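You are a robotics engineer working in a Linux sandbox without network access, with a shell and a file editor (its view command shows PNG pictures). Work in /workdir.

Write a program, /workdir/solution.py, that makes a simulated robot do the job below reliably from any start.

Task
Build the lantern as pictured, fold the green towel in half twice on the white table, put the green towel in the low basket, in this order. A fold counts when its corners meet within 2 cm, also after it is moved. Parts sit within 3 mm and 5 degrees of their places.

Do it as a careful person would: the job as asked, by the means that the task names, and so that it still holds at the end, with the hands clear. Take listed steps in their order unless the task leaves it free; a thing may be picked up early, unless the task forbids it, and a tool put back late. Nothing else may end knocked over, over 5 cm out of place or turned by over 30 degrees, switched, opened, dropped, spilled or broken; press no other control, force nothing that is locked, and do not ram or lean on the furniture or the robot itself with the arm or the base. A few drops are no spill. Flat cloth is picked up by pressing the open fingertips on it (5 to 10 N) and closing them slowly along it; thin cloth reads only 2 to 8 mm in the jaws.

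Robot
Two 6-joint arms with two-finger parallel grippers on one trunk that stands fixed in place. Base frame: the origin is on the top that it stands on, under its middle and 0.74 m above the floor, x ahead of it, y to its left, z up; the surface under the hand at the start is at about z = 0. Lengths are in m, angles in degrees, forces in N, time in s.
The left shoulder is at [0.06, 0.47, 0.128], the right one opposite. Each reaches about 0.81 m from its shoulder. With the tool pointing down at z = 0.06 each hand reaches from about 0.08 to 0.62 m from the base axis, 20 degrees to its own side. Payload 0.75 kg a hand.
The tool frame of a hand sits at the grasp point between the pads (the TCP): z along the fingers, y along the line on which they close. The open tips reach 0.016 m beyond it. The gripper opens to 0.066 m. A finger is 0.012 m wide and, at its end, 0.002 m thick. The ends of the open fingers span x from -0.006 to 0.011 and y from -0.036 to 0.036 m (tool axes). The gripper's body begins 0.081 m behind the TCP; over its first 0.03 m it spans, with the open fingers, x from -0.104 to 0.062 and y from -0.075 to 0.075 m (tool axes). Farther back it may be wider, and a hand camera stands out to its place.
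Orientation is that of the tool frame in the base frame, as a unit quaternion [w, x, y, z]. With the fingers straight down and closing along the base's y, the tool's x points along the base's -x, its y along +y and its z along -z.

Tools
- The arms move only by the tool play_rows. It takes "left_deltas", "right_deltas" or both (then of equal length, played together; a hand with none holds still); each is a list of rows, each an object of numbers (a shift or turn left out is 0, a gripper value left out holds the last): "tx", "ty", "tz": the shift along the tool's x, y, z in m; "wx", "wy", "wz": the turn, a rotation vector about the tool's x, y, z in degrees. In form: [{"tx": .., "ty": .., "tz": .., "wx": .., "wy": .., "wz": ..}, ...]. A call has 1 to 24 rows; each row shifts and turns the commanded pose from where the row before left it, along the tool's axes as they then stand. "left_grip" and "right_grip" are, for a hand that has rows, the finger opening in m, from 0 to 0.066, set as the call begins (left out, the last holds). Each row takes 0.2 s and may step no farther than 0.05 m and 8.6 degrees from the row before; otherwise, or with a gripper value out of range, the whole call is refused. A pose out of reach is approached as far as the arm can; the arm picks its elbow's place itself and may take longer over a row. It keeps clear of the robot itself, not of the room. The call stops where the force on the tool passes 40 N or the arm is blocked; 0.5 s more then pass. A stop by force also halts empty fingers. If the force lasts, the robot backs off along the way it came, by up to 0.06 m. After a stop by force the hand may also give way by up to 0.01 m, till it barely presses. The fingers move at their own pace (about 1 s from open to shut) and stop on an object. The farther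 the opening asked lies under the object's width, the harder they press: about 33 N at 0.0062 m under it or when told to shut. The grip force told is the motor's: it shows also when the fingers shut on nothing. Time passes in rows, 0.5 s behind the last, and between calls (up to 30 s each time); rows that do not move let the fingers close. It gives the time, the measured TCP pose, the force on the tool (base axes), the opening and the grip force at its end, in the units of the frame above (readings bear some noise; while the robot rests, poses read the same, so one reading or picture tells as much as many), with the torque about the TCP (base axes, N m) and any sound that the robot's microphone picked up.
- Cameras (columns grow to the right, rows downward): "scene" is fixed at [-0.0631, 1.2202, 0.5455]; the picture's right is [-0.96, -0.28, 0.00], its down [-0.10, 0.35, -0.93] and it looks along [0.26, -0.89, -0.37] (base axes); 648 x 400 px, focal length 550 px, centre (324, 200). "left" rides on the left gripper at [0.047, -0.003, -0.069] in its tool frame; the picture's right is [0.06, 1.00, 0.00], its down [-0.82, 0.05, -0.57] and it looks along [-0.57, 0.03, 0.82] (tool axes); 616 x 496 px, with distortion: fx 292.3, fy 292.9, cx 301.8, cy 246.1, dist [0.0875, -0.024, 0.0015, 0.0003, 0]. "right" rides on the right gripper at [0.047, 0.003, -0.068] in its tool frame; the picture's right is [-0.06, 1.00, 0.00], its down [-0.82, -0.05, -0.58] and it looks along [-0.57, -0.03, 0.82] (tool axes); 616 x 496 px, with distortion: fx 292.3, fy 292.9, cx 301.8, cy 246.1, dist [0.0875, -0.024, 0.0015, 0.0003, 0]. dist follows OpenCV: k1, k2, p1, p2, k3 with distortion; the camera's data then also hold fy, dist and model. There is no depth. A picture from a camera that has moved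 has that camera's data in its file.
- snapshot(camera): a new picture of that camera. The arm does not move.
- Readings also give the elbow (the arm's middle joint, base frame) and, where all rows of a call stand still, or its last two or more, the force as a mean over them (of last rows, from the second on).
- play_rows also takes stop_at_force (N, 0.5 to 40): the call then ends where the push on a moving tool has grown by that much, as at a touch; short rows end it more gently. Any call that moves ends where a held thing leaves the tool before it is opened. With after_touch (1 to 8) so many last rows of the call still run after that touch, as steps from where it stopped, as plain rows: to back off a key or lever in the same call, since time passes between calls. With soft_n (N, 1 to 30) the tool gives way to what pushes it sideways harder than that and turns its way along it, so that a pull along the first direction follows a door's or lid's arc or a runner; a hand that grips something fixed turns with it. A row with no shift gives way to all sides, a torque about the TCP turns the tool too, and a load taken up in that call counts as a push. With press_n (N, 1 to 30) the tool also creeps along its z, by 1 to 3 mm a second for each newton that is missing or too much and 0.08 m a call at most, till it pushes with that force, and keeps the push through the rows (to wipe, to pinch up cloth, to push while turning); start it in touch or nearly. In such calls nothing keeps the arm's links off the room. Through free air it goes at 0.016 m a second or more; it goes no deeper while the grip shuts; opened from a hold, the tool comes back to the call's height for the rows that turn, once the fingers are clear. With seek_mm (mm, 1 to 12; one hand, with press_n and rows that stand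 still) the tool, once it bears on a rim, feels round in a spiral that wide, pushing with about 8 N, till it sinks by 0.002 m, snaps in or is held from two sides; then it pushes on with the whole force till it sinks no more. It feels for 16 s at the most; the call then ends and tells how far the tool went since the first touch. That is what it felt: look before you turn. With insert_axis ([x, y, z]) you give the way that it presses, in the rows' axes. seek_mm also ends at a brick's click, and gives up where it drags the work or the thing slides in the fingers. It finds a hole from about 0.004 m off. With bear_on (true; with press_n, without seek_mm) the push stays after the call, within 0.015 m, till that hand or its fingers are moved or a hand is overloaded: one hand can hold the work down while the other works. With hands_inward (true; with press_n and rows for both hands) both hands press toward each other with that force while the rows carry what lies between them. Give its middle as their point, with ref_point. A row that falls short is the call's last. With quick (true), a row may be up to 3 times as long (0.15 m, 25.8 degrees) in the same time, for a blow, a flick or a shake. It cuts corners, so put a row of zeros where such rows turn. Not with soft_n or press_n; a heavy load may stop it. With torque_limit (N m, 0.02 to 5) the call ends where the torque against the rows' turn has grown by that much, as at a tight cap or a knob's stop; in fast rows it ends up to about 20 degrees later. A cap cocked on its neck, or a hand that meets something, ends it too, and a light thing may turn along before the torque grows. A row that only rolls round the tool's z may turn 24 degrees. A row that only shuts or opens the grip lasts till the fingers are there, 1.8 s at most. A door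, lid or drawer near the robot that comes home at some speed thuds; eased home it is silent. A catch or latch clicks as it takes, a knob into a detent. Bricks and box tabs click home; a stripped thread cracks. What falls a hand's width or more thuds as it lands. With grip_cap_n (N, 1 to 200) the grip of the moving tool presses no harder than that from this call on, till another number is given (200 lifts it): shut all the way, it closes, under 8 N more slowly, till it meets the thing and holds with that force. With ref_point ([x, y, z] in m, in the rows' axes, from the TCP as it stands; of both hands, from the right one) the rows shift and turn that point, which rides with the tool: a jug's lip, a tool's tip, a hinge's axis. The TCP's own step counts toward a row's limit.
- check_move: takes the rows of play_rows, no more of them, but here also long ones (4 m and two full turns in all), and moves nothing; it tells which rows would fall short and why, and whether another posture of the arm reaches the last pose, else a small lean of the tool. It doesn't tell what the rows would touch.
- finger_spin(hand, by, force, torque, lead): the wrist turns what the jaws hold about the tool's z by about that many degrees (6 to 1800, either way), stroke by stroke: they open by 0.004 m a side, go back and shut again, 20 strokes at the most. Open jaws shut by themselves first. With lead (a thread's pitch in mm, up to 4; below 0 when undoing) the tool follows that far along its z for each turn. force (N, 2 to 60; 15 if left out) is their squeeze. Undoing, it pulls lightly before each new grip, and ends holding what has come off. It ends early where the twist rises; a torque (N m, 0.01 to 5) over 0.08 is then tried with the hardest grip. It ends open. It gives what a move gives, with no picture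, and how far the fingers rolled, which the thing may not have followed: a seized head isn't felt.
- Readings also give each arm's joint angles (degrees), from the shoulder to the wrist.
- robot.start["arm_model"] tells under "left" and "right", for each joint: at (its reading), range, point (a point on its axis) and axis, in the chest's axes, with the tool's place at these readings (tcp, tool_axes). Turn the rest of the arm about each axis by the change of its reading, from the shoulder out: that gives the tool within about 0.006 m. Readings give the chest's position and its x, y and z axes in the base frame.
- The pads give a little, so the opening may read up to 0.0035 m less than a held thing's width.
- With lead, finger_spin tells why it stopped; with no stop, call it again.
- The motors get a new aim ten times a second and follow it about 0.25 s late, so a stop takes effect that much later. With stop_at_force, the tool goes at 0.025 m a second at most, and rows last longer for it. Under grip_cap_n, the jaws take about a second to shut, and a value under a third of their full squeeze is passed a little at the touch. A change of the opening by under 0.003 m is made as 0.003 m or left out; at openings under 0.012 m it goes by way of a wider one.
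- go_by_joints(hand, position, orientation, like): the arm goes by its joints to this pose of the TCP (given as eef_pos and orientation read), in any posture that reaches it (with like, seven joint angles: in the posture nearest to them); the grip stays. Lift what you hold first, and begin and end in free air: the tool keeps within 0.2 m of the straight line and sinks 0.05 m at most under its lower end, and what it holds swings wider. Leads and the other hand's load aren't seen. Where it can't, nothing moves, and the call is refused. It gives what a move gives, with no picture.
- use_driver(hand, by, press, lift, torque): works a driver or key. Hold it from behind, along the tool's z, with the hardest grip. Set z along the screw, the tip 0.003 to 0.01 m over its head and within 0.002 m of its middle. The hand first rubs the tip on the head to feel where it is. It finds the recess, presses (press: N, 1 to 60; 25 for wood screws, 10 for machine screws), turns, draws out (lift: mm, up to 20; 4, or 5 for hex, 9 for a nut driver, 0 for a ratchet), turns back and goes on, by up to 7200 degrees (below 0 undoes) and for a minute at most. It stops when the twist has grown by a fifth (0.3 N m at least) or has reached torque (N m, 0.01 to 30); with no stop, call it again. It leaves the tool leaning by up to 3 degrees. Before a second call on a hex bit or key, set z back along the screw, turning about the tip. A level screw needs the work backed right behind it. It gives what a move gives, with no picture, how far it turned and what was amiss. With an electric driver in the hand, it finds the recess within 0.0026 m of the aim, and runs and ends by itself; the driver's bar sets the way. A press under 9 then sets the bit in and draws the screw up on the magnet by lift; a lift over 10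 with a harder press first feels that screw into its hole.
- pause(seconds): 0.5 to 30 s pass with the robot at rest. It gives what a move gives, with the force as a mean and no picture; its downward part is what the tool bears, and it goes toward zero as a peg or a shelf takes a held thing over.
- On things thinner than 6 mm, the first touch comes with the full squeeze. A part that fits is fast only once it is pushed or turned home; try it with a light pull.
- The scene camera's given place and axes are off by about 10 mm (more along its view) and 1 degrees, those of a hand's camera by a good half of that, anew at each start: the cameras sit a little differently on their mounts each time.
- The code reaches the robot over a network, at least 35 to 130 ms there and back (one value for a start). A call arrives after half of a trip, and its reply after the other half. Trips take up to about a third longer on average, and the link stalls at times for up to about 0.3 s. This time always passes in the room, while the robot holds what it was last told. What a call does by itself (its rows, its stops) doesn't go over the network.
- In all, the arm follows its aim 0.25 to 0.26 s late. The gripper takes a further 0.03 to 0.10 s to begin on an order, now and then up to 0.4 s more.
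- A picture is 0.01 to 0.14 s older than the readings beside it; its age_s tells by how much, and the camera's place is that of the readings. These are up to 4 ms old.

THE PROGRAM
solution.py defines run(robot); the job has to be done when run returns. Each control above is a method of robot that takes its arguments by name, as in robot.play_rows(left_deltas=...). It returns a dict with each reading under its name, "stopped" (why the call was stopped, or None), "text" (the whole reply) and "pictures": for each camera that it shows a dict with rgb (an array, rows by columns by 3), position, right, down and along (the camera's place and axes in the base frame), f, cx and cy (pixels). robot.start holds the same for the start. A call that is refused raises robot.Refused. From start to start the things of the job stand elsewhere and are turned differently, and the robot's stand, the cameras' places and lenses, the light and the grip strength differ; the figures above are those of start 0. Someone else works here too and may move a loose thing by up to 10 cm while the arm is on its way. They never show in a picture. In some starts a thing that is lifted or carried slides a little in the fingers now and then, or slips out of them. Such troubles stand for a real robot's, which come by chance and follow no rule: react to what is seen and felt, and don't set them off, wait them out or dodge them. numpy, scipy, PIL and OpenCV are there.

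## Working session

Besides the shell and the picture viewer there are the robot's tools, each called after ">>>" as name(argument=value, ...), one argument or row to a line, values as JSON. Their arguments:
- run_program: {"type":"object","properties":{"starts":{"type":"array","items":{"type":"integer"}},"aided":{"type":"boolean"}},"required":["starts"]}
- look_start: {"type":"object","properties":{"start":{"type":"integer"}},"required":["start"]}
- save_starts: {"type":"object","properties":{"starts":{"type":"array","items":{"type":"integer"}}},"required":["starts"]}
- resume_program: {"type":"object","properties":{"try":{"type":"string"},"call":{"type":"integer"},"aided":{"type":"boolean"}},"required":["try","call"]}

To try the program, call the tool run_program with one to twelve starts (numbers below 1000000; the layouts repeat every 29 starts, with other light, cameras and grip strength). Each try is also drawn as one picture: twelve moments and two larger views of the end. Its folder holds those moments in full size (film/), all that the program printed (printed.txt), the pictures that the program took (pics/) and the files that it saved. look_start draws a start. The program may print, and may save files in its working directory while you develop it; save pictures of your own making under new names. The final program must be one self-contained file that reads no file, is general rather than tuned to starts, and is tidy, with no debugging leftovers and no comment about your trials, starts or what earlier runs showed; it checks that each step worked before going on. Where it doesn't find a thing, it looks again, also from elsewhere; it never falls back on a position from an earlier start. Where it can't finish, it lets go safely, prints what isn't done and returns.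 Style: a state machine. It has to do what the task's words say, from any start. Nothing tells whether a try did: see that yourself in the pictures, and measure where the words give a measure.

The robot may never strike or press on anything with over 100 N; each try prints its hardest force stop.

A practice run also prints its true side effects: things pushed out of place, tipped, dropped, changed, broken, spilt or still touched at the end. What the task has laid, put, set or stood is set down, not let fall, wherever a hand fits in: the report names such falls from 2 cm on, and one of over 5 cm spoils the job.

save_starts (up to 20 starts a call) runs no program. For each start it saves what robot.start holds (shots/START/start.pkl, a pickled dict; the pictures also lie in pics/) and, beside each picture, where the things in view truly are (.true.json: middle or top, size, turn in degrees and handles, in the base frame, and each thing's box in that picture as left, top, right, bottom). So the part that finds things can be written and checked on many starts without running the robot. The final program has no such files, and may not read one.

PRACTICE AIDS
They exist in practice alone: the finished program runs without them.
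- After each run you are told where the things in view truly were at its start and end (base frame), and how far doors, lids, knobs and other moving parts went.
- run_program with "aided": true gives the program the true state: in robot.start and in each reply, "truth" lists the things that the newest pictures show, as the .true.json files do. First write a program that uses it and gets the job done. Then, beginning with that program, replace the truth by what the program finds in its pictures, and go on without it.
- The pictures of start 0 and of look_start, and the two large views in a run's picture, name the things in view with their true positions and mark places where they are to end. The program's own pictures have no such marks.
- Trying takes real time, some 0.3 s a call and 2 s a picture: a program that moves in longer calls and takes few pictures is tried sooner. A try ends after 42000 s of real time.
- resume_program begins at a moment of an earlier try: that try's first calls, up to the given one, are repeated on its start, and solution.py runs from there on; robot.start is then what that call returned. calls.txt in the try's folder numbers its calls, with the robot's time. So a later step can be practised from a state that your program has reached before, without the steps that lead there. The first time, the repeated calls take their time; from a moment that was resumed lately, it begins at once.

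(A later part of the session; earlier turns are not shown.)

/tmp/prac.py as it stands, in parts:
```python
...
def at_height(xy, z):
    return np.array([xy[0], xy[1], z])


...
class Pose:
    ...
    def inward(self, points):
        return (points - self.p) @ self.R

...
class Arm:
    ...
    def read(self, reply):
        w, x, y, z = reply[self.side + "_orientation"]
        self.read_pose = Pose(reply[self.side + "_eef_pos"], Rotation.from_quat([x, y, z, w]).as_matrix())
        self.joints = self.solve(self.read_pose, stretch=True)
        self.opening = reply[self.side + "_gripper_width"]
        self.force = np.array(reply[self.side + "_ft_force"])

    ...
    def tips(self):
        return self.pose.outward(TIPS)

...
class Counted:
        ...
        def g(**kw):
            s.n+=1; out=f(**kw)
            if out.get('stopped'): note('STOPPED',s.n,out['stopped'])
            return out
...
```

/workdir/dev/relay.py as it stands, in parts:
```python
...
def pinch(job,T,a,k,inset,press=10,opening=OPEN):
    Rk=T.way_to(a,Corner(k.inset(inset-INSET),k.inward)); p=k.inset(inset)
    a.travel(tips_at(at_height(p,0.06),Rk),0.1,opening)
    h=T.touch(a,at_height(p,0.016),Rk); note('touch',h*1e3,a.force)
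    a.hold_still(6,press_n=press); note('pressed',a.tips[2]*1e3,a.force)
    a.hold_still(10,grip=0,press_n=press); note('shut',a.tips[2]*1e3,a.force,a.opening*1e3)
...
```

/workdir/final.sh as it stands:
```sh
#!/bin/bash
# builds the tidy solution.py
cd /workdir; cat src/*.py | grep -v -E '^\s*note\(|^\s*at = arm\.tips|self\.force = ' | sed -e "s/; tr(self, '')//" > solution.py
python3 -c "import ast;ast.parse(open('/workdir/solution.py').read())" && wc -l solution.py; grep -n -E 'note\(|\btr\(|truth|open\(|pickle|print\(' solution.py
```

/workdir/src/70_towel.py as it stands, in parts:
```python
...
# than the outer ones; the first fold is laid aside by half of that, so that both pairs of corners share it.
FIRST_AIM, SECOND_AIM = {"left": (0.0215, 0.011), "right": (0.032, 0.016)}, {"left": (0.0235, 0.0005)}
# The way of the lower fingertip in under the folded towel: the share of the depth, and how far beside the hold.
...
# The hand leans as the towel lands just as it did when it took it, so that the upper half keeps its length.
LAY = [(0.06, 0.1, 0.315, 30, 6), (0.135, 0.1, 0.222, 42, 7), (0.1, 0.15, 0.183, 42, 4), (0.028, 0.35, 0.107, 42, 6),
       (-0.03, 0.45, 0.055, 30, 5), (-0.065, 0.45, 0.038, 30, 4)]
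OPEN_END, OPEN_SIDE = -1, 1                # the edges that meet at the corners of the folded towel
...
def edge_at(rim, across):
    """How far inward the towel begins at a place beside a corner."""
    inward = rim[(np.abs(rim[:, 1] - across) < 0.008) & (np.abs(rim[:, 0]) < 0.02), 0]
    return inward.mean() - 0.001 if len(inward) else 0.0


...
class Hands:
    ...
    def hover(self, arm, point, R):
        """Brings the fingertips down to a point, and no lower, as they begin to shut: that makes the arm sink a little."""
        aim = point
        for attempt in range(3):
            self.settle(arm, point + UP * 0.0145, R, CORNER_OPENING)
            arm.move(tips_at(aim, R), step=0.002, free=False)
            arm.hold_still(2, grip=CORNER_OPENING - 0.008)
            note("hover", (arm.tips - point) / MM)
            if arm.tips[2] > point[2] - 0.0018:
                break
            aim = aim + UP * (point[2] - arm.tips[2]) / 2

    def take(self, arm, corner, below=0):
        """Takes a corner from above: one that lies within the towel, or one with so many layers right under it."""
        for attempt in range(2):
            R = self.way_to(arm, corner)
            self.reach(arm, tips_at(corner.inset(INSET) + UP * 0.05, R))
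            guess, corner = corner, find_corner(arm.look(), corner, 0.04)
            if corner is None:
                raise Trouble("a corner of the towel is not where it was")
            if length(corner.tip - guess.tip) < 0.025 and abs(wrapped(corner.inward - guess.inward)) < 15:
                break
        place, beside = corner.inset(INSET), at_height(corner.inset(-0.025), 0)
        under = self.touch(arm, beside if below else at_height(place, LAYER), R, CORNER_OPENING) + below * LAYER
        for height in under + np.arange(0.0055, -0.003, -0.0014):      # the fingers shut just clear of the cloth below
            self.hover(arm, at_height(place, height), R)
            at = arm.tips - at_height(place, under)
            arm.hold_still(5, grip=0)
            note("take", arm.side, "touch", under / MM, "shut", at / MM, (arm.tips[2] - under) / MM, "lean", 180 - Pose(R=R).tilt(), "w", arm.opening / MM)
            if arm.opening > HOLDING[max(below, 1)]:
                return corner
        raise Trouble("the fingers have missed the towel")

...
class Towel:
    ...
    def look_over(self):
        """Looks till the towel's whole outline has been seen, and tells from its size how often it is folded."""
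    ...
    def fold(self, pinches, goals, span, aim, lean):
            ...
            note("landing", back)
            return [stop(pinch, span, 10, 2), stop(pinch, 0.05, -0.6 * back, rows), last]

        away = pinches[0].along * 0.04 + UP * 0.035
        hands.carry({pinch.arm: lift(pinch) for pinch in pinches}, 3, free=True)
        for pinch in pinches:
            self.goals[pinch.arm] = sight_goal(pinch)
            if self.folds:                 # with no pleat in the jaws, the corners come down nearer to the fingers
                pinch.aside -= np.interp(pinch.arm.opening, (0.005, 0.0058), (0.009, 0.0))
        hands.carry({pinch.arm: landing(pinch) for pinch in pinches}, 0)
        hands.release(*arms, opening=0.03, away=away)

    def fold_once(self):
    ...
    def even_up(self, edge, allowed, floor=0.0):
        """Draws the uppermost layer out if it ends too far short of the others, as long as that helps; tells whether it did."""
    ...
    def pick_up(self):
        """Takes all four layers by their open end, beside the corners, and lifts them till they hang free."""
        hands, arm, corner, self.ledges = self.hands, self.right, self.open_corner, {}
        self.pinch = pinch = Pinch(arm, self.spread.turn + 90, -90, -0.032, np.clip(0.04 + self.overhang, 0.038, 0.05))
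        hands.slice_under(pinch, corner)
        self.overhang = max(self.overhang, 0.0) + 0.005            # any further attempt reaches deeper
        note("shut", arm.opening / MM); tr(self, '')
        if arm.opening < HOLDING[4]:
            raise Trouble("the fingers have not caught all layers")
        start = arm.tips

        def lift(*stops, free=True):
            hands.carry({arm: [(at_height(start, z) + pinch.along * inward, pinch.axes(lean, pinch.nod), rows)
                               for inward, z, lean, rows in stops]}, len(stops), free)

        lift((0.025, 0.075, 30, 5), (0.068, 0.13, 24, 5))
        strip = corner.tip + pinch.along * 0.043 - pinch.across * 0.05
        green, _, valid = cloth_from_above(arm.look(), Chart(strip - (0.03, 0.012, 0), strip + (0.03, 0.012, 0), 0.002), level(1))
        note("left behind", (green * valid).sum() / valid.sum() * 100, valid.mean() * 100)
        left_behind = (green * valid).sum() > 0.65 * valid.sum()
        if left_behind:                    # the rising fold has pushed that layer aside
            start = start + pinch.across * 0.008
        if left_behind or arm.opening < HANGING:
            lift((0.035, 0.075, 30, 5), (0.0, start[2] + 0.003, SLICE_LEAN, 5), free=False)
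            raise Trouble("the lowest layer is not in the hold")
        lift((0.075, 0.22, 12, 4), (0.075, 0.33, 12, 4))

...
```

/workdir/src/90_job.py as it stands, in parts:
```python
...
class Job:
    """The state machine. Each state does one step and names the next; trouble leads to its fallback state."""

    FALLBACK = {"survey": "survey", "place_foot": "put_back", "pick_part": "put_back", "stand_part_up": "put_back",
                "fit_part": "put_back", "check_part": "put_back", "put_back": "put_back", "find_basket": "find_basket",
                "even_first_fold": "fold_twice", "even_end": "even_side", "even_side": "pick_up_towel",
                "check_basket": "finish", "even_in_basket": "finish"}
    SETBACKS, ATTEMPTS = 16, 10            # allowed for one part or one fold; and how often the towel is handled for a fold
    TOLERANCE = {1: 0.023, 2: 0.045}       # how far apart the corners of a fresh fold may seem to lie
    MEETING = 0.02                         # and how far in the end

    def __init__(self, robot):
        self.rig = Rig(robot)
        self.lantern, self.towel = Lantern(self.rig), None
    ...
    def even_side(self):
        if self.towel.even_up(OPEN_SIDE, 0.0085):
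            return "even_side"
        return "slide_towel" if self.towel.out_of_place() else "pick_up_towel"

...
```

```bash
cd /workdir && python3 - <<'E'
import glob,re,sys,numpy as np
num=lambda l:[float(x) for x in re.findall(r'-?\d+\.?\d*',l)]
def tr(l): return np.array([[int(x) for x in c.split(',')] for c in l.split('|')[0].split()[1:5]])
R=[]
for f in sorted(glob.glob('/workdir/runs/*/notes.txt')):
    name=f.split('/')[-2]
    if int(name[:3])<190: continue
    t=open(f).read()
    m=re.search(r'== fold_once.*?\n(.*?)==',t,re.S)
    if not m: continue
    L=m.group(1).split('\n'); T=[tr(l) for l in L if l.startswith('TRUTH')]
    P=[tr(l) for l in t[:m.start()].split('\n') if l.startswith('TRUTH')]
    if len(T)<2 or not P: continue
    w=num([l for l in L if l.startswith('shut')][0]); p=[num(l) for l in L if l.startswith('pinch')]; c=[num(l) for l in L if l.startswith('carried')]; g=[num(l) for l in L if l.startswith('goal')]
    reach=np.hypot(P[-1][1][0]-18-60,P[-1][1][1]+18+470)
    R.append((reach,'%s %-4s reach %d nod %d touch %.1f F %s w%.1f>%.1f>%.1f land %s goal %s c0 moved %s| L w%.1f>%.1f %s'%(name[:3],name[9:],reach,p[0][0],p[0][2],p[0][-3:],w[0],c[0][-2],c[-1][-2],(T[1][1]-T[1][0])[:2],g[0],(T[1][0]-T[0][0])[:2],w[1],c[0][-1],(T[1][2]-T[1][3])[:2])))
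for r in sorted(R): print(r[1])
E
```

```text
235 388  reach 492 nod 0 touch -1.3 F [-0.1, -0.8, 8.0] w5.2>2.9>2.7 land [  8 -16] goal [-1.0, -1.0] c0 moved [-1  1]| L w4.0>4.0 [ -7 -16]
209 388  reach 496 nod 0 touch -1.2 F [5.0, 3.6, 7.3] w6.8>3.4>3.2 land [  2 -11] goal [-8.0, -1.0] c0 moved [-8  2]| L w4.3>4.0 [ -2 -13]
236 388  reach 499 nod 0 touch -0.2 F [-0.9, -0.3, 6.5] w7.2>3.1>3.1 land [  2 -10] goal [-8.0, -0.0] c0 moved [-8  2]| L w6.3>4.0 [ -6 -14]
230 423  reach 502 nod 0 touch 1.1 F [1.9, 1.0, 9.8] w6.6>3.0>3.0 land [  0 -10] goal [-13.0, 1.0] c0 moved [-7  2]| L w4.0>4.0 [ -1 -12]
197 371  reach 504 nod 0 touch 4.2 F [-0.5, -1.5, 6.8] w6.3>3.0>3.0 land [  3 -11] goal [-8.0, -3.0] c0 moved [-7  1]| L w5.9>4.0 [ -4 -13]
209 381  reach 507 nod 0 touch 4.2 F [2.5, 2.3, 9.9] w7.8>3.4>3.4 land [ 0 -8] goal [-12.0, 2.0] c0 moved [-11   2]| L w4.4>3.7 [ 1 -9]
236 447  reach 509 nod 0 touch 1.5 F [3.3, 2.4, 5.5] w6.7>3.2>3.2 land [  3 -12] goal [-14.0, 4.0] c0 moved [-10   2]| L w4.0>4.0 [ -5 -12]
197 362  reach 509 nod 0 touch 0.6 F [-4.5, -3.6, 2.8] w2.9>2.9>2.7 land [  1 -11] goal [1.0, -1.0] c0 moved [-10   0]| L w4.0>4.0 [ -4 -11]
209 390  reach 510 nod 0 touch 0.5 F [-7.8, -6.5, 0.1] w6.7>2.9>2.8 land [ 6 -9] goal [-9.0, -1.0] c0 moved [-9  1]| L w4.3>4.1 [ -1 -13]
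227 410  reach 510 nod 0 touch 3.2 F [-6.8, -4.2, 2.1] w2.6>2.5>2.5 land [-4 -6] goal [-3.0, -2.0] c0 moved [-14   0]| L w4.0>3.9 [-1 -8]
235 447  reach 511 nod 0 touch 2.3 F [0.0, -0.8, 2.6] w6.1>2.9>2.7 land [  5 -12] goal [-9.0, 2.0] c0 moved [-9  2]| L w4.0>3.9 [ -6 -13]
209 384  reach 511 nod 0 touch 1.2 F [-2.2, -1.7, 9.0] w4.4>3.6>3.6 land [-4 -6] goal [-13.0, 2.0] c0 moved [-14   1]| L w4.0>4.0 [ 0 -8]
235 410  reach 513 nod 0 touch 3.5 F [-6.3, -4.2, 1.6] w3.0>2.9>2.7 land [  5 -16] goal [-2.0, -5.0] c0 moved [-14  -2]| L w4.0>3.9 [-13 -20]
227 413  reach 513 nod 0 touch -0.3 F [1.0, 1.2, 10.4] w8.4>2.8>2.8 land [ 1 -9] goal [-10.0, 3.0] c0 moved [-8  2]| L w4.2>4.2 [  0 -10]
209 389  reach 514 nod 0 touch 1.8 F [-3.7, -2.3, 5.7] w5.8>5.8>5.6 land [ -1 -10] goal [-15.0, 1.0] c0 moved [-18   0]| L w4.5>4.1 [ -4 -10]
235 448  reach 514 nod 0 touch 0.6 F [-2.7, -2.6, 1.4] w4.4>4.4>4.1 land [  1 -12] goal [-9.0, -4.0] c0 moved [-17   0]| L w3.9>3.9 [ -8 -11]
235 413  reach 514 nod 0 touch 0.0 F [0.7, -0.3, 6.8] w3.1>2.8>2.5 land [-7 -7] goal [-14.0, 2.0] c0 moved [-13   2]| L w4.5>4.2 [-5 -9]
209 391  reach 514 nod 0 touch 0.2 F [-5.9, -4.6, 3.6] w6.4>2.9>2.9 land [  7 -14] goal [-5.0, -2.0] c0 moved [-8  3]| L w5.2>5.2 [ -3 -14]
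235 431  reach 514 nod 0 touch 1.6 F [-2.9, -1.9, 4.4] w4.1>3.9>3.9 land [ -2 -13] goal [-6.0, -2.0] c0 moved [-13   0]| L w6.2>5.7 [ -7 -11]
236 448  reach 515 nod 0 touch 0.7 F [-6.6, -5.4, -0.3] w6.4>2.5>2.5 land [ 19 -13] goal [-18.0, 2.0] c0 moved [-3  2]| L w3.9>3.9 [ -5 -15]
209 373  reach 515 nod 0 touch 2.3 F [-0.6, -1.2, 2.3] w6.1>2.7>2.7 land [  2 -11] goal [-10.0, 1.0] c0 moved [-6  2]| L w3.8>3.8 [ -1 -12]
227 407  reach 515 nod 0 touch 3.1 F [1.2, 1.3, 7.2] w7.3>3.4>3.4 land [ 0 -8] goal [-9.0, -1.0] c0 moved [-7  2]| L w4.7>3.9 [ -2 -10]
235 443  reach 516 nod 0 touch 3.4 F [-7.8, -6.0, 2.8] w3.6>3.3>3.0 land [-3 -7] goal [-11.0, 2.0] c0 moved [-17  -1]| L w4.2>3.9 [-4 -8]
235 438  reach 516 nod 0 touch 2.5 F [-3.3, -2.6, 9.1] w7.8>3.4>3.4 land [-2 -9] goal [-16.0, 4.0] c0 moved [-13   2]| L w3.9>3.9 [ -3 -10]
236 443  reach 517 nod 0 touch 3.1 F [-1.6, -2.2, 6.4] w7.5>3.3>3.3 land [-1 -9] goal [-16.0, 3.0] c0 moved [-13   2]| L w5.4>5.1 [  1 -10]
236 413  reach 517 nod 0 touch 0.0 F [-1.9, -2.1, 7.8] w8.4>3.4>3.4 land [  1 -11] goal [-12.0, 1.0] c0 moved [-8  2]| L w5.0>4.5 [ -4 -13]
209 372  reach 518 nod 0 touch 2.8 F [-5.4, -3.1, 5.6] w8.0>3.4>3.4 land [  1 -10] goal [-16.0, 4.0] c0 moved [-13   2]| L w4.2>4.2 [ -2 -10]
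227 405  reach 519 nod 0 touch -0.7 F [-7.3, -5.6, 0.4] w2.9>2.5>2.5 land [  7 -11] goal [-11.0, 1.0] c0 moved [-8  3]| L w5.4>5.0 [ -1 -10]
236 431  reach 519 nod 0 touch 1.4 F [-1.4, -0.9, 8.2] w7.8>3.5>3.5 land [  3 -14] goal [-14.0, 3.0] c0 moved [-11   3]| L w4.8>4.8 [ -4 -14]
227 406  reach 520 nod 0 touch 2.0 F [5.3, 4.2, 9.2] w8.6>4.0>4.0 land [-2 -8] goal [-12.0, 4.0] c0 moved [-7  2]| L w4.2>4.0 [-1 -9]
227 404  reach 520 nod 0 touch 0.6 F [-3.1, -2.9, 3.0] w2.7>2.7>2.7 land [-3 -8] goal [-14.0, 5.0] c0 moved [-19   1]| L w4.2>4.0 [ 0 -7]
235 406  reach 524 nod 0 touch 1.6 F [-3.5, -3.1, 3.8] w8.0>2.8>2.8 land [  0 -12] goal [-15.0, 2.0] c0 moved [-9  3]| L w4.4>4.0 [ -5 -11]
235 435  reach 531 nod 0 touch 1.9 F [0.3, 0.3, 3.0] w3.9>3.9>3.9 land [ -4 -14] goal [-12.0, -0.0] c0 moved [-14   1]| L w4.5>4.2 [ -8 -11]
236 435  reach 535 nod 0 touch 1.6 F [-0.4, -1.0, 7.3] w8.4>3.4>3.1 land [  6 -19] goal [-17.0, 0.0] c0 moved [-13   2]| L w3.9>3.9 [-12 -19]
227 411  reach 544 nod 0 touch 9.3 F [-7.3, -8.3, 0.3] w3.8>2.7>2.4 land [ 23 -13] goal [-21.0, 4.0] c0 moved [-2  1]| L w5.9>5.7 [  0 -14]
197 366  reach 551 nod 0 touch 2.3 F [-2.5, -2.1, 2.9] w6.9>3.3>3.3 land [  4 -11] goal [-8.0, 1.0] c0 moved [-8  1]| L w4.0>4.0 [  1 -12]
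235 1034 reach 605 nod 15 touch 3.3 F [-5.2, -5.8, 0.1] w6.7>3.6>3.4 land [-22  -7] goal [-8.0, -2.0] c0 moved [-18  -2]| L w6.2>5.8 [-13  -8]
209 374  reach 615 nod 21 touch 5.0 F [-8.8, -8.3, -0.1] w4.0>4.0>4.0 land [-1 -9] goal [-18.0, 2.0] c0 moved [-19   1]| L w4.0>4.0 [ 2 -8]
230 425  reach 618 nod 21 touch 5.2 F [-9.5, -8.7, 0.4] w3.5>2.7>2.6 land [ 2 -9] goal [-26.0, 6.0] c0 moved [-5  1]| L w6.7>3.8 [ 40 -23]
230 1025 reach 620 nod 21 touch 5.6 F [-6.9, -6.0, -1.0] w4.0>2.8>2.6 land [ 15 -12] goal [-24.0, 6.0] c0 moved [-8  2]| L w4.3>4.1 [ 22 -18]
230 1034 reach 621 nod 18 touch 5.3 F [1.3, 0.2, 0.4] w2.6>2.4>2.4 land [  8 -12] goal [-25.0, 8.0] c0 moved [-9  3]| L w4.1>3.8 [ 17 -16]
232 329  reach 622 nod 21 touch 5.3 F [-6.8, -6.3, -0.7] w3.2>2.9>2.5 land [  3 -11] goal [-20.0, 5.0] c0 moved [-17   3]| L w4.3>4.0 [ -1 -12]
209 387  reach 623 nod 24 touch 4.9 F [-8.0, -7.0, -0.1] w3.0>2.7>2.7 land [  2 -11] goal [-17.0, 3.0] c0 moved [-13   3]| L w6.5>6.1 [ -7 -11]
230 345  reach 626 nod 27 touch 7.2 F [4.5, 3.7, 0.7] w4.2>4.0>4.0 land [ -1 -12] goal [-24.0, 2.0] c0 moved [-25  -1]| L w4.2>4.0 [ -3 -10]
230 329  reach 626 nod 24 touch 5.6 F [0.1, 0.0, 0.1] w2.5>2.5>2.2 land [ 11 -12] goal [-24.0, 6.0] c0 moved [-12   2]| L w5.0>4.3 [ 18 -25]
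```

```bash
cd /workdir && python3 - <<'E'
p='src/70_towel.py'; s=open(p).read()
def rep(a,b):
    global s
    assert s.count(a)==1,a
    s=s.replace(a,b)
rep('''LAY = [(0.06, 0.1, 0.315, 30, 6), (0.135, 0.1, 0.222, 42, 7), (0.1, 0.15, 0.183, 42, 4), (0.028, 0.35, 0.107, 42, 6),
       (-0.03, 0.45, 0.055, 30, 5), (-0.065, 0.45, 0.038, 30, 4)]''','''LAY = [(0.07, 0.1, 0.315, 30, 6), (0.15, 0.1, 0.218, 42, 7), (0.118, 0.15, 0.183, 42, 4), (0.046, 0.35, 0.107, 42, 6),
       (-0.012, 0.45, 0.055, 30, 5), (-0.046, 0.45, 0.038, 30, 4)]''')
rep('''    inward = rim[(np.abs(rim[:, 1] - across) < 0.008) & (np.abs(rim[:, 0]) < 0.02), 0]
    return inward.mean() - 0.001 if len(inward) else 0.0''','''    inward = rim[(np.abs(rim[:, 1] - across) < 0.008) & (-0.02 < rim[:, 0]) & (rim[:, 0] < 0.035), 0]
    return inward[inward < inward.min() + 0.01].mean() - 0.001 if len(inward) else 0.0''')
rep('''            if arm.tips[2] > point[2] - 0.0018:
                break''','''            if abs(arm.tips[2] - point[2]) < 0.0018:
                break''')
rep('''        for height in under + np.arange(0.0055, -0.003, -0.0014):      # the fingers shut just clear of the cloth below
            self.hover(arm, at_height(place, height), R)
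            at = arm.tips - at_height(place, under)
''','''        height = under + 0.0055            # the fingers shut just clear of the cloth below, and lower each time they miss
        for attempt in range(6):
            self.hover(arm, at_height(place, height), R)
            height = min(height - 0.0005, arm.tips[2] - 0.001)
            at = arm.tips - at_height(place, under)
''')
rep('''                pinch.aside -= np.interp(pinch.arm.opening, (0.005, 0.0058), (0.009, 0.0))
''','''                pinch.aside -= np.interp(pinch.arm.opening, (0.005, 0.0058), (0.009, 0.0))
            else:
                pinch.depth -= np.interp(pinch.arm.opening, (0.0027, 0.003), (0.006, 0.0))
''')
rep('''        self.overhang = max(self.overhang, 0.0) + 0.005            # any further attempt reaches deeper
''','')
rep('"right": (0.032, 0.016)','"right": (0.0335, 0.0155)')
open(p,'w').write(s)
p='src/90_job.py'; s=open(p).read()
rep('''        if self.towel.even_up(OPEN_SIDE, 0.0085):
            return "even_side"
''','''        return "even_side" if self.towel.even_up(OPEN_SIDE, 0.0085) else "look_before_lifting"

    def look_before_lifting(self):
        self.towel.look_over()
''')
rep('"even_side": "pick_up_towel"','"even_side": "look_before_lifting"')
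open(p,'w').write(s)
E
./final.sh; python3 dev/unused.py; grep -n "def measure" -A32 src/60_cloth.py
```

```text
2348 solution.py
2183:            print(f"{self.state}: {trouble}")
2289:            print("check_fold: the corners do not meet")
2336:        print("Not done: " + "; ".join(undone) if undone else "Done.")
unused def run
undefined {'Rotation', 'cv2', 'np', 'least_squares'}
long []
blank runs []
108:    def measure(self):
109-        """Finds the corners, the middle, the heading of the sides that run away from the robot, and the size."""
110-        self.corners = self.four_sides(self.z)
111-        for corner in self.corners:
112-            outermost = self.rim[(self.rim @ direction(corner.inward)[:2]).argmin()]
113-            if self.flap(corner) is None and length(outermost - corner.tip[:2]) < 0.035:
114-                corner.tip = at_height(outermost, self.z) - direction(corner.inward) * 0.003
115-        a, b, c, d = (at_height(corner.tip, 0) for corner in self.corners)
116-        self.middle, self.turn = (a + b + c + d) / 4, heading(b + c - a - d + np.cross(c + d - a - b, UP))
117-        self.depth, self.width = length(b + c - a - d) / 2, length(c + d - a - b) / 2
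118-        return self
119-
120-    def leading_spot(self, way, margin):
121-        """The place on the towel that lies foremost when it slides this way, a margin inside its rim."""
122-        inside = cv2.distanceTransform(self.mask, cv2.DIST_L2, 5) * self.chart.step
123-        spots = self.middle + unit(way) * np.arange(0, 0.3, 0.005)[:, None]
124-        return spots[np.flatnonzero(np.r_[True, self.chart.lookup(inside, spots)[1:] >= margin]).max()]
125-
126-    def four_sides(self, z):
127-        """The corners in turn: near right, far right, far left, near left."""
128-        tangents = np.roll(self.rim, -6, 0) - np.roll(self.rim, 6, 0)
129-        facing = np.degrees(np.arctan2(tangents[:, 1], tangents[:, 0])) - 90
130-        turn = max(range(-44, 46), key=lambda t: np.exp(-(((facing - t + 45) % 90 - 45) / 8) ** 2).sum() * (1 - abs(t) / 200))
131-        sides = []
132-        for nominal in turn + np.array([180, 270, 0, 90]):
133-            lines = []
134-            for angle in nominal + np.arange(-18, 19):
135-                normal = direction(angle)[:2]
136-                offsets = self.rim[np.abs(wrapped(facing - angle)) < 25] @ normal
137-                support = (np.abs(offsets - offsets[:, None]) < 0.003).sum(1)
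138-                lines += [(support.max(), angle, offsets[support == support.max()].mean())] if len(offsets) else []
139-            if not lines:
140-                raise Trouble("the towel's outline has no four sides")
```

>>> run_program(
  starts=[452,453,454,455,456,457,458,459,460,461],
)

```text
start 452: the program ran to its end; ended at 911 s after 499 calls; force stops 0; side effects: none; picture: runs/237_start452/film.png
truly, at the start (base frame, m): lantern foot middle [0.127, 0.131, 0.015], turned -65.0 degrees; lantern cup middle [0.387, 0.302, 0.007], turned -59.0 degrees; lantern tealight middle [0.173, 0.39, 0.009], turned 112.0 degrees; lantern glass middle [0.5, 0.312, 0.035], turned -112.0 degrees; lantern band middle [0.266, 0.301, 0.008], turned 157.0 degrees; lantern crown middle [0.335, 0.166, 0.013], turned 155.0 degrees; green towel middle [0.381, -0.114, 0.004], its own corners [[0.229, -0.336, 0.003], [0.38, -0.224, 0.008], [0.519, 0.117, 0.003], [0.418, -0.058, 0.008]], 81% lying open; white table top [0.35, -0.1, 0.0], turned -90.0 degrees; low basket top [0.369, -0.461, 0.004], turned -90.0 degrees; leaflet middle [0.643, -0.122, 0.133], turned -83.0 degrees; laundry powder box middle [0.7, 0.25, 0.118], turned -90.0 degrees; low basket middle [0.369, -0.461, 0.034], turned -90.0 degrees; parts bin middle [0.65, 0.46, 0.063], turned -90.0 degrees
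truly, at the end (base frame, m): lantern foot middle [0.326, 0.41, 0.015], turned -4.0 degrees; lantern glass middle [0.327, 0.41, 0.059], turned -101.0 degrees; lantern band middle [0.329, 0.41, 0.094], turned 176.0 degrees; lantern crown middle [0.335, 0.166, 0.013], turned 155.0 degrees; green towel middle [0.381, -0.114, 0.004], its own corners [[0.229, -0.336, 0.003], [0.38, -0.224, 0.008], [0.519, 0.117, 0.003], [0.418, -0.058, 0.008]], 81% lying open; white table top [0.35, -0.1, 0.0], turned -90.0 degrees; low basket top [0.369, -0.461, 0.004], turned -90.0 degrees; low basket middle [0.369, -0.461, 0.034], turned -90.0 degrees; parts bin middle [0.395, -0.66, 0.063], turned -90.0 degrees; lid middle [0.7, -0.45, 0.249], turned -90.0 degrees; parts bin middle [0.65, 0.46, 0.063], turned -90.0 degrees; fabric softener middle [0.7, -0.45, 0.132], turned -90.0 degrees
truly, parts that move: washing machine start button slides from 0 (shut) to 2 (open) mm: -0 at the start, -0 to -0 on the way, -0 at the end
pick_part: stopped in row 4 (left hand): the held thing left the tool
put_back: stopped in row 1 (left hand): the held thing left the tool
fit_part: stopped in row 1 (left hand): the held thing left the tool
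check_part: the band does not sit in its place
pick_part: the band is not in sight
check_part: the band does not sit in its place
pick_part: the band is not in sight
check_part: the band does not sit in its place
pick_part: the band is not in sight
check_part: the band does not sit in its place
pick_part: the band is not in sight
check_part: the band does not sit in its place
pick_part: the band is not in sight
check_part: the band does not sit in its place
pick_part: the band is not in sight
check_part: the band does not sit in its place
pick_part: the band is not in sight
Not done: the lantern's band is not in its place; the lantern's crown is not in its place; the towel is not folded twice; the towel is not in the basket

start 453: the program ran to its end; ended at 781 s after 458 calls; force stops 0; side effects: none; picture: runs/237_start453/film.png
truly, at the start (base frame, m): lantern foot middle [0.22, 0.243, 0.015], turned 10.0 degrees; lantern cup middle [0.56, 0.276, 0.007], turned 143.0 degrees; lantern tealight middle [0.473, 0.512, 0.009], turned -40.0 degrees; lantern glass middle [0.501, 0.367, 0.035], turned 1.0 degrees; lantern band middle [0.318, 0.545, 0.008], turned 138.0 degrees; lantern crown middle [0.392, 0.353, 0.013], turned -160.0 degrees; green towel middle [0.371, -0.012, 0.004], its own corners [[0.237, -0.246, 0.003], [0.378, -0.121, 0.008], [0.489, 0.23, 0.003], [0.402, 0.047, 0.008]], 81% lying open; white table top [0.35, 0.0, 0.0], turned -90.0 degrees; low basket top [0.39, -0.364, 0.004], turned -91.0 degrees; laundry powder box middle [0.7, 0.35, 0.118], turned -90.0 degrees; leaflet middle [0.662, 0.006, 0.133], turned -92.0 degrees; parts bin middle [0.65, 0.56, 0.063], turned -90.0 degrees; low basket middle [0.39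, -0.364, 0.034], turned -91.0 degrees
truly, at the end (base frame, m): lantern foot middle [0.39, 0.463, 0.015], turned 57.0 degrees; lantern glass middle [0.39, 0.464, 0.059], turned 11.0 degrees; lantern band middle [0.39, 0.464, 0.032], turned 137.0 degrees; lantern crown middle [0.39, 0.464, 0.1], turned -120.0 degrees; green towel middle [0.388, -0.361, 0.016], its own corners [[0.28, -0.318, 0.007], [0.27, -0.319, 0.011], [0.258, -0.313, 0.014], [0.271, -0.305, 0.025]], 27% lying open; white table top [0.35, 0.0, 0.0], turned -90.0 degrees; low basket top [0.39, -0.364, 0.004], turned -91.0 degrees; low basket middle [0.39, -0.364, 0.034], turned -91.0 degrees; parts bin middle [0.395, -0.56, 0.063], turned -90.0 degrees; lid middle [0.7, -0.35, 0.249], turned -90.0 degrees; fabric softener middle [0.7, -0.35, 0.132], turned -90.0 degrees; laundry powder box middle [0.7, 0.35, 0.118], turned -90.0 degrees
truly, parts that move: washing machine start button slides from 0 (shut) to 2 (open) mm: -0 at the start, -0 to -0 on the way, -0 at the end
place_foot: stopped in row 4 (left hand): the held thing left the tool
fit_part: stopped in row 6 (left hand): the held thing left the tool
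check_part: the cup does not sit in its place
pick_part: the cup has been moved
Done.

start 454: the program ran to its end; ended at 1131 s after 685 calls; force stops 0; side effects: none; picture: runs/237_start454/film.png
truly, at the start (base frame, m): lantern foot middle [0.106, 0.314, 0.015], turned 138.0 degrees; lantern cup middle [0.279, 0.53, 0.007], turned 154.0 degrees; lantern tealight middle [0.551, 0.475, 0.009], turned -55.0 degrees; lantern glass middle [0.467, 0.395, 0.035], turned 24.0 degrees; lantern band middle [0.285, 0.616, 0.008], turned -81.0 degrees; lantern crown middle [0.273, 0.359, 0.013], turned 15.0 degrees; green towel middle [0.384, 0.084, 0.004], its own corners [[0.235, -0.141, 0.003], [0.385, -0.026, 0.008], [0.519, 0.317, 0.003], [0.42, 0.14, 0.008]], 81% lying open; white table top [0.35, 0.1, 0.0], turned -90.0 degrees; low basket top [0.371, -0.259, 0.004], turned -92.0 degrees; parts bin middle [0.395, -0.46, 0.063], turned -90.0 degrees; low basket middle [0.371, -0.259, 0.034], turned -92.0 degrees; parts bin middle [0.65, -0.46, 0.063], turned -90.0 degrees; lid middle [0.7, -0.25, 0.249], turned -90.0 degrees; laundry powder box middle [0.7, 0.45, 0.118], turned -90.0 degrees; fabric softener middle [0.7, -0.25, 0.132], turned -90.0 degrees; parts bin middle [0.65, 0.66, 0.063], turned -90.0 degrees
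truly, at the end (base frame, m): lantern foot middle [0.409, 0.6, 0.015], turned -158.0 degrees; lantern glass middle [0.41, 0.601, 0.059], turned 53.0 degrees; lantern band middle [0.41, 0.601, 0.032], turned -88.0 degrees; lantern crown middle [0.41, 0.601, 0.1], turned 64.0 degrees; green towel middle [0.382, -0.256, 0.021], its own corners [[0.285, -0.205, 0.007], [0.285, -0.259, 0.013], [0.263, -0.199, 0.035], [0.277, -0.21, 0.041]], 23% lying open; white table top [0.35, 0.1, 0.0], turned -90.0 degrees; low basket top [0.371, -0.259, 0.004], turned -92.0 degrees; parts bin middle [0.395, -0.46, 0.063], turned -90.0 degrees; low basket middle [0.371, -0.259, 0.034], turned -92.0 degrees; parts bin middle [0.65, -0.46, 0.063], turned -90.0 degrees; lid middle [0.7, -0.25, 0.249], turned -90.0 degrees; laundry powder box middle [0.7, 0.45, 0.118], turned -90.0 degrees
truly, parts that move: washing machine start button slides from 0 (shut) to 2 (open) mm: -0 at the start, -0 to -0 on the way, -0 at the end
place_foot: stopped in row 5 (left hand): the held thing left the tool
fold_once: stopped in row 11 (right hand): the held thing left the tool
pick_up_towel: a corner of the towel is not where it was
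pick_up_towel: a corner of the towel is not where it was
Done.

start 455: the program ran to its end; ended at 672 s after 408 calls; force stops 0; side effects: none; picture: runs/237_start455/film.png
truly, at the start (base frame, m): lantern foot middle [0.299, 0.406, 0.015], turned 133.0 degrees; lantern cup middle [0.338, 0.16, 0.007], turned 165.0 degrees; lantern tealight middle [0.367, 0.3, 0.009], turned 78.0 degrees; lantern glass middle [0.567, 0.192, 0.035], turned 173.0 degrees; lantern band middle [0.455, 0.354, 0.008], turned 94.0 degrees; lantern crown middle [0.441, 0.171, 0.013], turned -93.0 degrees; green towel middle [0.384, -0.1, 0.004], its own corners [[0.233, -0.323, 0.003], [0.384, -0.21, 0.008], [0.521, 0.132, 0.003], [0.42, -0.044, 0.008]], 82% lying open; white table top [0.35, -0.1, 0.0], turned -90.0 degrees; laundry powder box middle [0.7, 0.25, 0.118], turned -90.0 degrees; leaflet middle [0.645, -0.099, 0.133], turned -88.0 degrees; parts bin middle [0.65, 0.46, 0.063], turned -90.0 degrees; low basket middle [0.397, -0.458, 0.034], turned -91.0 degrees
truly, at the end (base frame, m): lantern foot middle [0.301, 0.405, 0.015], turned 133.0 degrees; lantern glass middle [0.301, 0.405, 0.059], turned -167.0 degrees; lantern band middle [0.3, 0.406, 0.032], turned 96.0 degrees; lantern crown middle [0.301, 0.406, 0.1], turned -73.0 degrees; green towel middle [0.403, -0.463, 0.016], its own corners [[0.306, -0.388, 0.007], [0.286, -0.392, 0.011], [0.291, -0.4, 0.017], [0.298, -0.396, 0.025]], 27% lying open; white table top [0.35, -0.1, 0.0], turned -90.0 degrees; low basket top [0.397, -0.458, 0.004], turned -91.0 degrees; low basket middle [0.397, -0.458, 0.034], turned -91.0 degrees; parts bin middle [0.395, -0.66, 0.063], turned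 -90.0 degrees; lid middle [0.7, -0.45, 0.249], turned -90.0 degrees; parts bin middle [0.65, 0.46, 0.063], turned -90.0 degrees; fabric softener middle [0.7, -0.45, 0.132], turned -90.0 degrees
truly, parts that move: washing machine start button slides from 0 (shut) to 2 (open) mm: -0 at the start, -0 to -0 on the way, -0 at the end
pick_part: the fingers do not get down beside the glass
Done.

start 456: the program ran to its end; ended at 712 s after 418 calls; force stops 0; side effects: none; picture: runs/237_start456/film.png
truly, at the start (base frame, m): lantern foot middle [0.119, 0.318, 0.015], turned 5.0 degrees; lantern cup middle [0.241, 0.079, 0.007], turned 42.0 degrees; lantern tealight middle [0.21, 0.384, 0.009], turned 93.0 degrees; lantern glass middle [0.519, 0.24, 0.035], turned -7.0 degrees; lantern band middle [0.409, 0.28, 0.008], turned 72.0 degrees; lantern crown middle [0.259, 0.266, 0.013], turned -70.0 degrees; green towel middle [0.375, -0.123, 0.004], its own corners [[0.245, -0.359, 0.003], [0.384, -0.232, 0.008], [0.49, 0.121, 0.003], [0.406, -0.063, 0.008]], 81% lying open; white table top [0.35, -0.1, 0.0], turned -90.0 degrees; low basket top [0.399, -0.456, 0.004], turned -87.0 degrees; leaflet middle [0.628, -0.101, 0.133], turned -91.0 degrees; low basket middle [0.399, -0.456, 0.034], turned -87.0 degrees
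truly, at the end (base frame, m): lantern foot middle [0.322, 0.405, 0.015], turned 55.0 degrees; lantern glass middle [0.323, 0.406, 0.059], turned 3.0 degrees; lantern band middle [0.324, 0.406, 0.032], turned 94.0 degrees; lantern crown middle [0.323, 0.406, 0.1], turned -40.0 degrees; green towel middle [0.413, -0.458, 0.016], its own corners [[0.302, -0.404, 0.007], [0.294, -0.395, 0.011], [0.294, -0.4, 0.018], [0.305, -0.395, 0.024]], 27% lying open; white table top [0.35, -0.1, 0.0], turned -90.0 degrees; low basket top [0.399, -0.456, 0.004], turned -87.0 degrees; low basket middle [0.399, -0.456, 0.034], turned -87.0 degrees; parts bin middle [0.395, -0.66, 0.063], turned -90.0 degrees; lid middle [0.7, -0.45, 0.249], turned -90.0 degrees; parts bin middle [0.65, 0.46, 0.063], turned -90.0 degrees; fabric softener middle [0.7, -0.45, 0.132], turned -90.0 degrees
truly, parts that move: washing machine start button slides from 0 (shut) to 2 (open) mm: -0 at the start, -0 to -0 on the way, -0 at the end
pick_part: the fingers have missed the band
Done.

start 457: the program ran to its end; ended at 797 s after 498 calls; force stops 0; side effects: none; picture: runs/237_start457/film.png
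truly, at the start (base frame, m): lantern foot middle [0.182, 0.113, 0.015], turned -69.0 degrees; lantern cup middle [0.182, 0.328, 0.007], turned 123.0 degrees; lantern tealight middle [0.514, 0.193, 0.009], turned 103.0 degrees; lantern glass middle [0.338, 0.157, 0.035], turned 103.0 degrees; lantern band middle [0.395, 0.338, 0.008], turned -11.0 degrees; lantern crown middle [0.091, 0.238, 0.013], turned -74.0 degrees; green towel middle [0.356, -0.119, 0.004], its own corners [[0.215, -0.349, 0.003], [0.36, -0.228, 0.008], [0.481, 0.119, 0.003], [0.389, -0.061, 0.008]], 81% lying open; white table top [0.35, -0.1, 0.0], turned -90.0 degrees; low basket top [0.385, -0.47, 0.004], turned -90.0 degrees; leaflet middle [0.653, -0.118, 0.133], turned -86.0 degrees; low basket middle [0.385, -0.47, 0.034], turned -90.0 degrees; laundry powder box middle [0.7, 0.25, 0.118], turned -90.0 degrees
truly, at the end (base frame, m): lantern foot middle [0.317, 0.432, 0.015], turned -9.0 degrees; lantern glass middle [0.318, 0.431, 0.059], turned 145.0 degrees; lantern band middle [0.317, 0.431, 0.032], turned -4.0 degrees; lantern crown middle [0.319, 0.432, 0.1], turned 1.0 degrees; green towel middle [0.376, -0.465, 0.016], its own corners [[0.268, -0.415, 0.007], [0.259, -0.415, 0.012], [0.248, -0.417, 0.015], [0.261, -0.405, 0.027]], 28% lying open; white table top [0.35, -0.1, 0.0], turned -90.0 degrees; low basket top [0.385, -0.47, 0.004], turned -90.0 degrees; low basket middle [0.385, -0.47, 0.034], turned -90.0 degrees; parts bin middle [0.395, -0.66, 0.063], turned -90.0 degrees; lid middle [0.7, -0.45, 0.249], turned -90.0 degrees; parts bin middle [0.65, 0.46, 0.063], turned -90.0 degrees; fabric softener middle [0.7, -0.45, 0.132], turned -90.0 degrees
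truly, parts that move: washing machine start button slides from 0 (shut) to 2 (open) mm: -0 at the start, -0 to -0 on the way, -0 at the end
pick_part: the cup has been moved
Done.

start 458: the program ran to its end; ended at 768 s after 438 calls; force stops 0; side effects: none; picture: runs/237_start458/film.png
truly, at the start (base frame, m): lantern foot middle [0.112, 0.094, 0.015], turned -138.0 degrees; lantern cup middle [0.392, 0.319, 0.007], turned 46.0 degrees; lantern tealight middle [0.264, 0.349, 0.009], turned -99.0 degrees; lantern glass middle [0.342, 0.215, 0.035], turned -153.0 degrees; lantern band middle [0.484, 0.29, 0.008], turned -105.0 degrees; lantern crown middle [0.096, 0.332, 0.013], turned 93.0 degrees; green towel middle [0.379, -0.098, 0.004], its own corners [[0.244, -0.331, 0.003], [0.386, -0.207, 0.008], [0.499, 0.143, 0.003], [0.411, -0.039, 0.008]], 81% lying open; white table top [0.35, -0.1, 0.0], turned -90.0 degrees; low basket top [0.374, -0.463, 0.004], turned -92.0 degrees; leaflet middle [0.652, -0.12, 0.133], turned -86.0 degrees; laundry powder box middle [0.7, 0.25, 0.118], turned -90.0 degrees; low basket middle [0.374, -0.463, 0.034], turned -92.0 degrees
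truly, at the end (base frame, m): lantern foot middle [0.334, 0.433, 0.015], turned -69.0 degrees; lantern glass middle [0.335, 0.434, 0.059], turned -113.0 degrees; lantern band middle [0.335, 0.434, 0.032], turned -98.0 degrees; lantern crown middle [0.335, 0.435, 0.1], turned 153.0 degrees; green towel middle [0.391, -0.471, 0.016], its own corners [[0.285, -0.408, 0.007], [0.274, -0.401, 0.013], [0.282, -0.406, 0.019], [0.283, -0.409, 0.025]], 26% lying open; white table top [0.35, -0.1, 0.0], turned -90.0 degrees; low basket top [0.374, -0.463, 0.004], turned -92.0 degrees; low basket middle [0.374, -0.463, 0.034], turned -92.0 degrees; parts bin middle [0.395, -0.66, 0.063], turned -90.0 degrees; parts bin middle [0.65, 0.46, 0.063], turned -90.0 degrees; fabric softener middle [0.7, -0.45, 0.132], turned -90.0 degrees
truly, parts that move: washing machine start button slides from 0 (shut) to 2 (open) mm: -0 at the start, -0 to -0 on the way, -0 at the end
place_foot: the foot has been moved
Done.

start 459: the program ran to its end; ended at 789 s after 471 calls; force stops 0; side effects: none; picture: runs/237_start459/film.png
truly, at the start (base frame, m): lantern foot middle [0.192, 0.168, 0.015], turned -65.0 degrees; lantern cup middle [0.369, 0.345, 0.007], turned 60.0 degrees; lantern tealight middle [0.128, 0.282, 0.009], turned -21.0 degrees; lantern glass middle [0.461, 0.279, 0.035], turned 0.0 degrees; lantern band middle [0.237, 0.439, 0.008], turned 59.0 degrees; lantern crown middle [0.489, 0.186, 0.013], turned -71.0 degrees; green towel middle [0.331, -0.11, 0.004], its own corners [[0.196, -0.343, 0.003], [0.338, -0.219, 0.008], [0.451, 0.131, 0.003], [0.363, -0.051, 0.008]], 81% lying open; white table top [0.35, -0.1, 0.0], turned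 -90.0 degrees; low basket top [0.384, -0.467, 0.004], turned -91.0 degrees; laundry powder box middle [0.7, 0.25, 0.118], turned -90.0 degrees; leaflet middle [0.655, -0.106, 0.133], turned -93.0 degrees; parts bin middle [0.65, 0.46, 0.063], turned -90.0 degrees
truly, at the end (base frame, m): lantern foot middle [0.424, 0.439, 0.015], turned -14.0 degrees; lantern glass middle [0.424, 0.439, 0.059], turned 31.0 degrees; lantern band middle [0.424, 0.439, 0.032], turned 42.0 degrees; lantern crown middle [0.423, 0.44, 0.1], turned -61.0 degrees; green towel middle [0.396, -0.471, 0.016], its own corners [[0.288, -0.403, 0.007], [0.281, -0.404, 0.012], [0.277, -0.41, 0.018], [0.291, -0.404, 0.024]], 27% lying open; white table top [0.35, -0.1, 0.0], turned -90.0 degrees; low basket top [0.384, -0.467, 0.004], turned -91.0 degrees; low basket middle [0.384, -0.467, 0.034], turned -91.0 degrees; parts bin middle [0.395, -0.66, 0.063], turned -90.0 degrees; lid middle [0.7, -0.45, 0.249], turned -90.0 degrees; parts bin middle [0.65, 0.46, 0.063], turned -90.0 degrees; fabric softener middle [0.7, -0.45, 0.132], turned -90.0 degrees
truly, parts that move: washing machine start button slides from 0 (shut) to 2 (open) mm: -0 at the start, -0 to -0 on the way, -0 at the end
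pick_part: the tealight has been moved
pick_part: stopped in row 5 (left hand): the held thing left the tool
pick_part: stopped in row 5 (left hand): the held thing left the tool
fit_part: stopped in row 1 (left hand): the held thing left the tool
Done.

start 460: the program ran to its end; ended at 695 s after 392 calls; force stops 0; side effects: none; picture: runs/237_start460/film.png
truly, at the start (base frame, m): lantern foot middle [0.134, 0.111, 0.015], turned 167.0 degrees; lantern cup middle [0.119, 0.276, 0.007], turned 29.0 degrees; lantern tealight middle [0.248, 0.256, 0.009], turned -6.0 degrees; lantern glass middle [0.459, 0.257, 0.035], turned -156.0 degrees; lantern band middle [0.44, 0.422, 0.008], turned 60.0 degrees; lantern crown middle [0.312, 0.145, 0.013], turned -166.0 degrees; green towel middle [0.36, -0.116, 0.004], its own corners [[0.228, -0.35, 0.003], [0.368, -0.225, 0.008], [0.476, 0.127, 0.003], [0.391, -0.057, 0.008]], 81% lying open; white table top [0.35, -0.1, 0.0], turned -90.0 degrees; low basket top [0.382, -0.455, 0.004], turned -92.0 degrees; leaflet middle [0.637, -0.079, 0.133], turned -87.0 degrees; laundry powder box middle [0.7, 0.25, 0.118], turned -90.0 degrees; low basket middle [0.382, -0.455, 0.034], turned -92.0 degrees
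truly, at the end (base frame, m): lantern foot middle [0.311, 0.412, 0.015], turned -133.0 degrees; lantern glass middle [0.312, 0.412, 0.059], turned -146.0 degrees; lantern band middle [0.312, 0.412, 0.032], turned 93.0 degrees; lantern crown middle [0.312, 0.412, 0.1], turned -125.0 degrees; green towel middle [0.396, -0.459, 0.016], its own corners [[0.286, -0.394, 0.007], [0.282, -0.391, 0.013], [0.281, -0.4, 0.018], [0.293, -0.39, 0.025]], 27% lying open; white table top [0.35, -0.1, 0.0], turned -90.0 degrees; low basket top [0.382, -0.455, 0.004], turned -92.0 degrees; low basket middle [0.382, -0.455, 0.034], turned -92.0 degrees; parts bin middle [0.395, -0.66, 0.063], turned -90.0 degrees; parts bin middle [0.65, 0.46, 0.063], turned -90.0 degrees; fabric softener middle [0.7, -0.45, 0.132], turned -90.0 degrees
truly, parts that move: washing machine start button slides from 0 (shut) to 2 (open) mm: -0 at the start, -0 to -0 on the way, -0 at the end; washing machine power button slides from 0 (shut) to 2 (open) mm: -0 at the start, -0 to -0 on the way, -0 at the end
Done.

start 461: the program ran to its end; ended at 804 s after 518 calls; force stops 0; side effects: none; picture: runs/237_start461/film.png
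truly, at the start (base frame, m): lantern foot middle [0.25, 0.51, 0.015], turned 92.0 degrees; lantern cup middle [0.289, 0.637, 0.007], turned 18.0 degrees; lantern tealight middle [0.455, 0.515, 0.009], turned 28.0 degrees; lantern glass middle [0.413, 0.386, 0.035], turned -54.0 degrees; lantern band middle [0.353, 0.486, 0.008], turned -2.0 degrees; lantern crown middle [0.24, 0.386, 0.013], turned 20.0 degrees; green towel middle [0.371, 0.088, 0.004], its own corners [[0.237, -0.146, 0.003], [0.378, -0.021, 0.008], [0.489, 0.33, 0.003], [0.402, 0.147, 0.008]], 81% lying open; white table top [0.35, 0.1, 0.0], turned -90.0 degrees; low basket top [0.35, -0.254, 0.004], turned -90.0 degrees; parts bin middle [0.395, -0.46, 0.063], turned -90.0 degrees; low basket middle [0.35, -0.254, 0.034], turned -90.0 degrees; parts bin middle [0.65, -0.46, 0.063], turned -90.0 degrees; fabric softener middle [0.7, -0.25, 0.132], turned -90.0 degrees; laundry powder box middle [0.7, 0.45, 0.118], turned -90.0 degrees
truly, at the end (base frame, m): lantern foot middle [0.399, 0.619, 0.015], turned 83.0 degrees; lantern glass middle [0.4, 0.619, 0.059], turned -25.0 degrees; lantern band middle [0.399, 0.619, 0.032], turned 30.0 degrees; lantern crown middle [0.4, 0.62, 0.1], turned 68.0 degrees; green towel middle [0.342, -0.254, 0.016], its own corners [[0.23, -0.21, 0.007], [0.218, -0.206, 0.01], [0.215, -0.21, 0.016], [0.226, -0.204, 0.024]], 27% lying open; white table top [0.35, 0.1, 0.0], turned -90.0 degrees; low basket top [0.35, -0.254, 0.004], turned -90.0 degrees; parts bin middle [0.395, -0.46, 0.063], turned -90.0 degrees; low basket middle [0.35, -0.254, 0.034], turned -90.0 degrees; parts bin middle [0.65, -0.46, 0.063], turned -90.0 degrees; laundry powder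 box middle [0.7, 0.45, 0.118], turned -90.0 degrees
truly, parts that move: washing machine start button slides from 0 (shut) to 2 (open) mm: -0 at the start, -0 to -0 on the way, -0 at the end
place_foot: the foot has been moved
pick_part: stopped in row 3 (left hand): the held thing left the tool
Done.
```

```bash
cd /workdir && cp solution.py final_237.py; for s in 453 457 455 454; do echo $s $(ls runs/237_start$s/pics | tail -62 | sed 's/\.png//; s/_left/L/; s/_right/R/' | tr '\n' ' '); done; grep -n -i "left the tool" runs/237_start454/calls.txt | cut -c1-200; tail -3 runs/237_start454/calls.txt | cut -c1-200
```

```text
453 359R.json 359R 360L.json 360L 369L.json 369L 372R.json 372R 375R.json 375R 377L.json 377L 381R.json 381R 382R.json 382R 385L.json 385L 400L.json 400L 407L.json 407L 409L.json 409L 411L.json 411L 413L.json 413L 416R.json 416R 417R.json 417R 419R.json 419R 420R.json 420R 424L.json 424L 426L.json 426L 428R.json 428R 453R.json 453R 456R.json 456R 464R.json 464R 466R.json 466R 468R.json 468R 469R.json 469R 485R.json 485R 486R.json 486R 503R.json 503R 504R.json 504R
457 365L.json 365L 382L.json 382L 384L.json 384L 390L.json 390L 393L.json 393L 395L.json 395L 399R.json 399R 400R.json 400R 416R.json 416R 417R.json 417R 433R.json 433R 435R.json 435R 436R.json 436R 452R.json 452R 453R.json 453R 455R.json 455R 456R.json 456R 459L.json 459L 461L.json 461L 464R.json 464R 466R.json 466R 495R.json 495R 498R.json 498R 504R.json 504R 506R.json 506R 508R.json 508R 509R.json 509R 526R.json 526R 527R.json 527R 544R.json 544R 545R.json 545R
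455 311L.json 311L 324R.json 324R 325L.json 325L 333L.json 333L 336R.json 336R 340L.json 340L 342R.json 342R 344L.json 344L 347R.json 347R 348R.json 348R 351L.json 351L 366L.json 366L 368L.json 368L 374L.json 374L 376L.json 376L 379L.json 379L 382R.json 382R 383R.json 383R 396R.json 396R 397R.json 397R 400R.json 400R 401R.json 401R 404L.json 404L 406L.json 406L 408R.json 408R 436R.json 436R 440R.json 440R 446R.json 446R 448R.json 448R 450R.json 450R 451R.json 451R
454 635R.json 635R 636R.json 636R 639L.json 639L 641L.json 641L 643L.json 643L 645R.json 645R 648R.json 648R 650R.json 650R 652R.json 652R 655R.json 655R 658L.json 658L 660L.json 660L 662L.json 662L 665R.json 665R 666R.json 666R 679R.json 679R 680R.json 680R 682R.json 682R 683R.json 683R 686L.json 686L 688L.json 688L 690L.json 690L 692R.json 692R 717R.json 717R 720R.json 720R 722R.json 722R 724R.json 724R 732R.json 732R 734R.json 734R 737R.json 737R 738R.json 738R
683 1125.0 s play_rows
684 1129.8 s play_rows
685 1130.8 s play_rows
```

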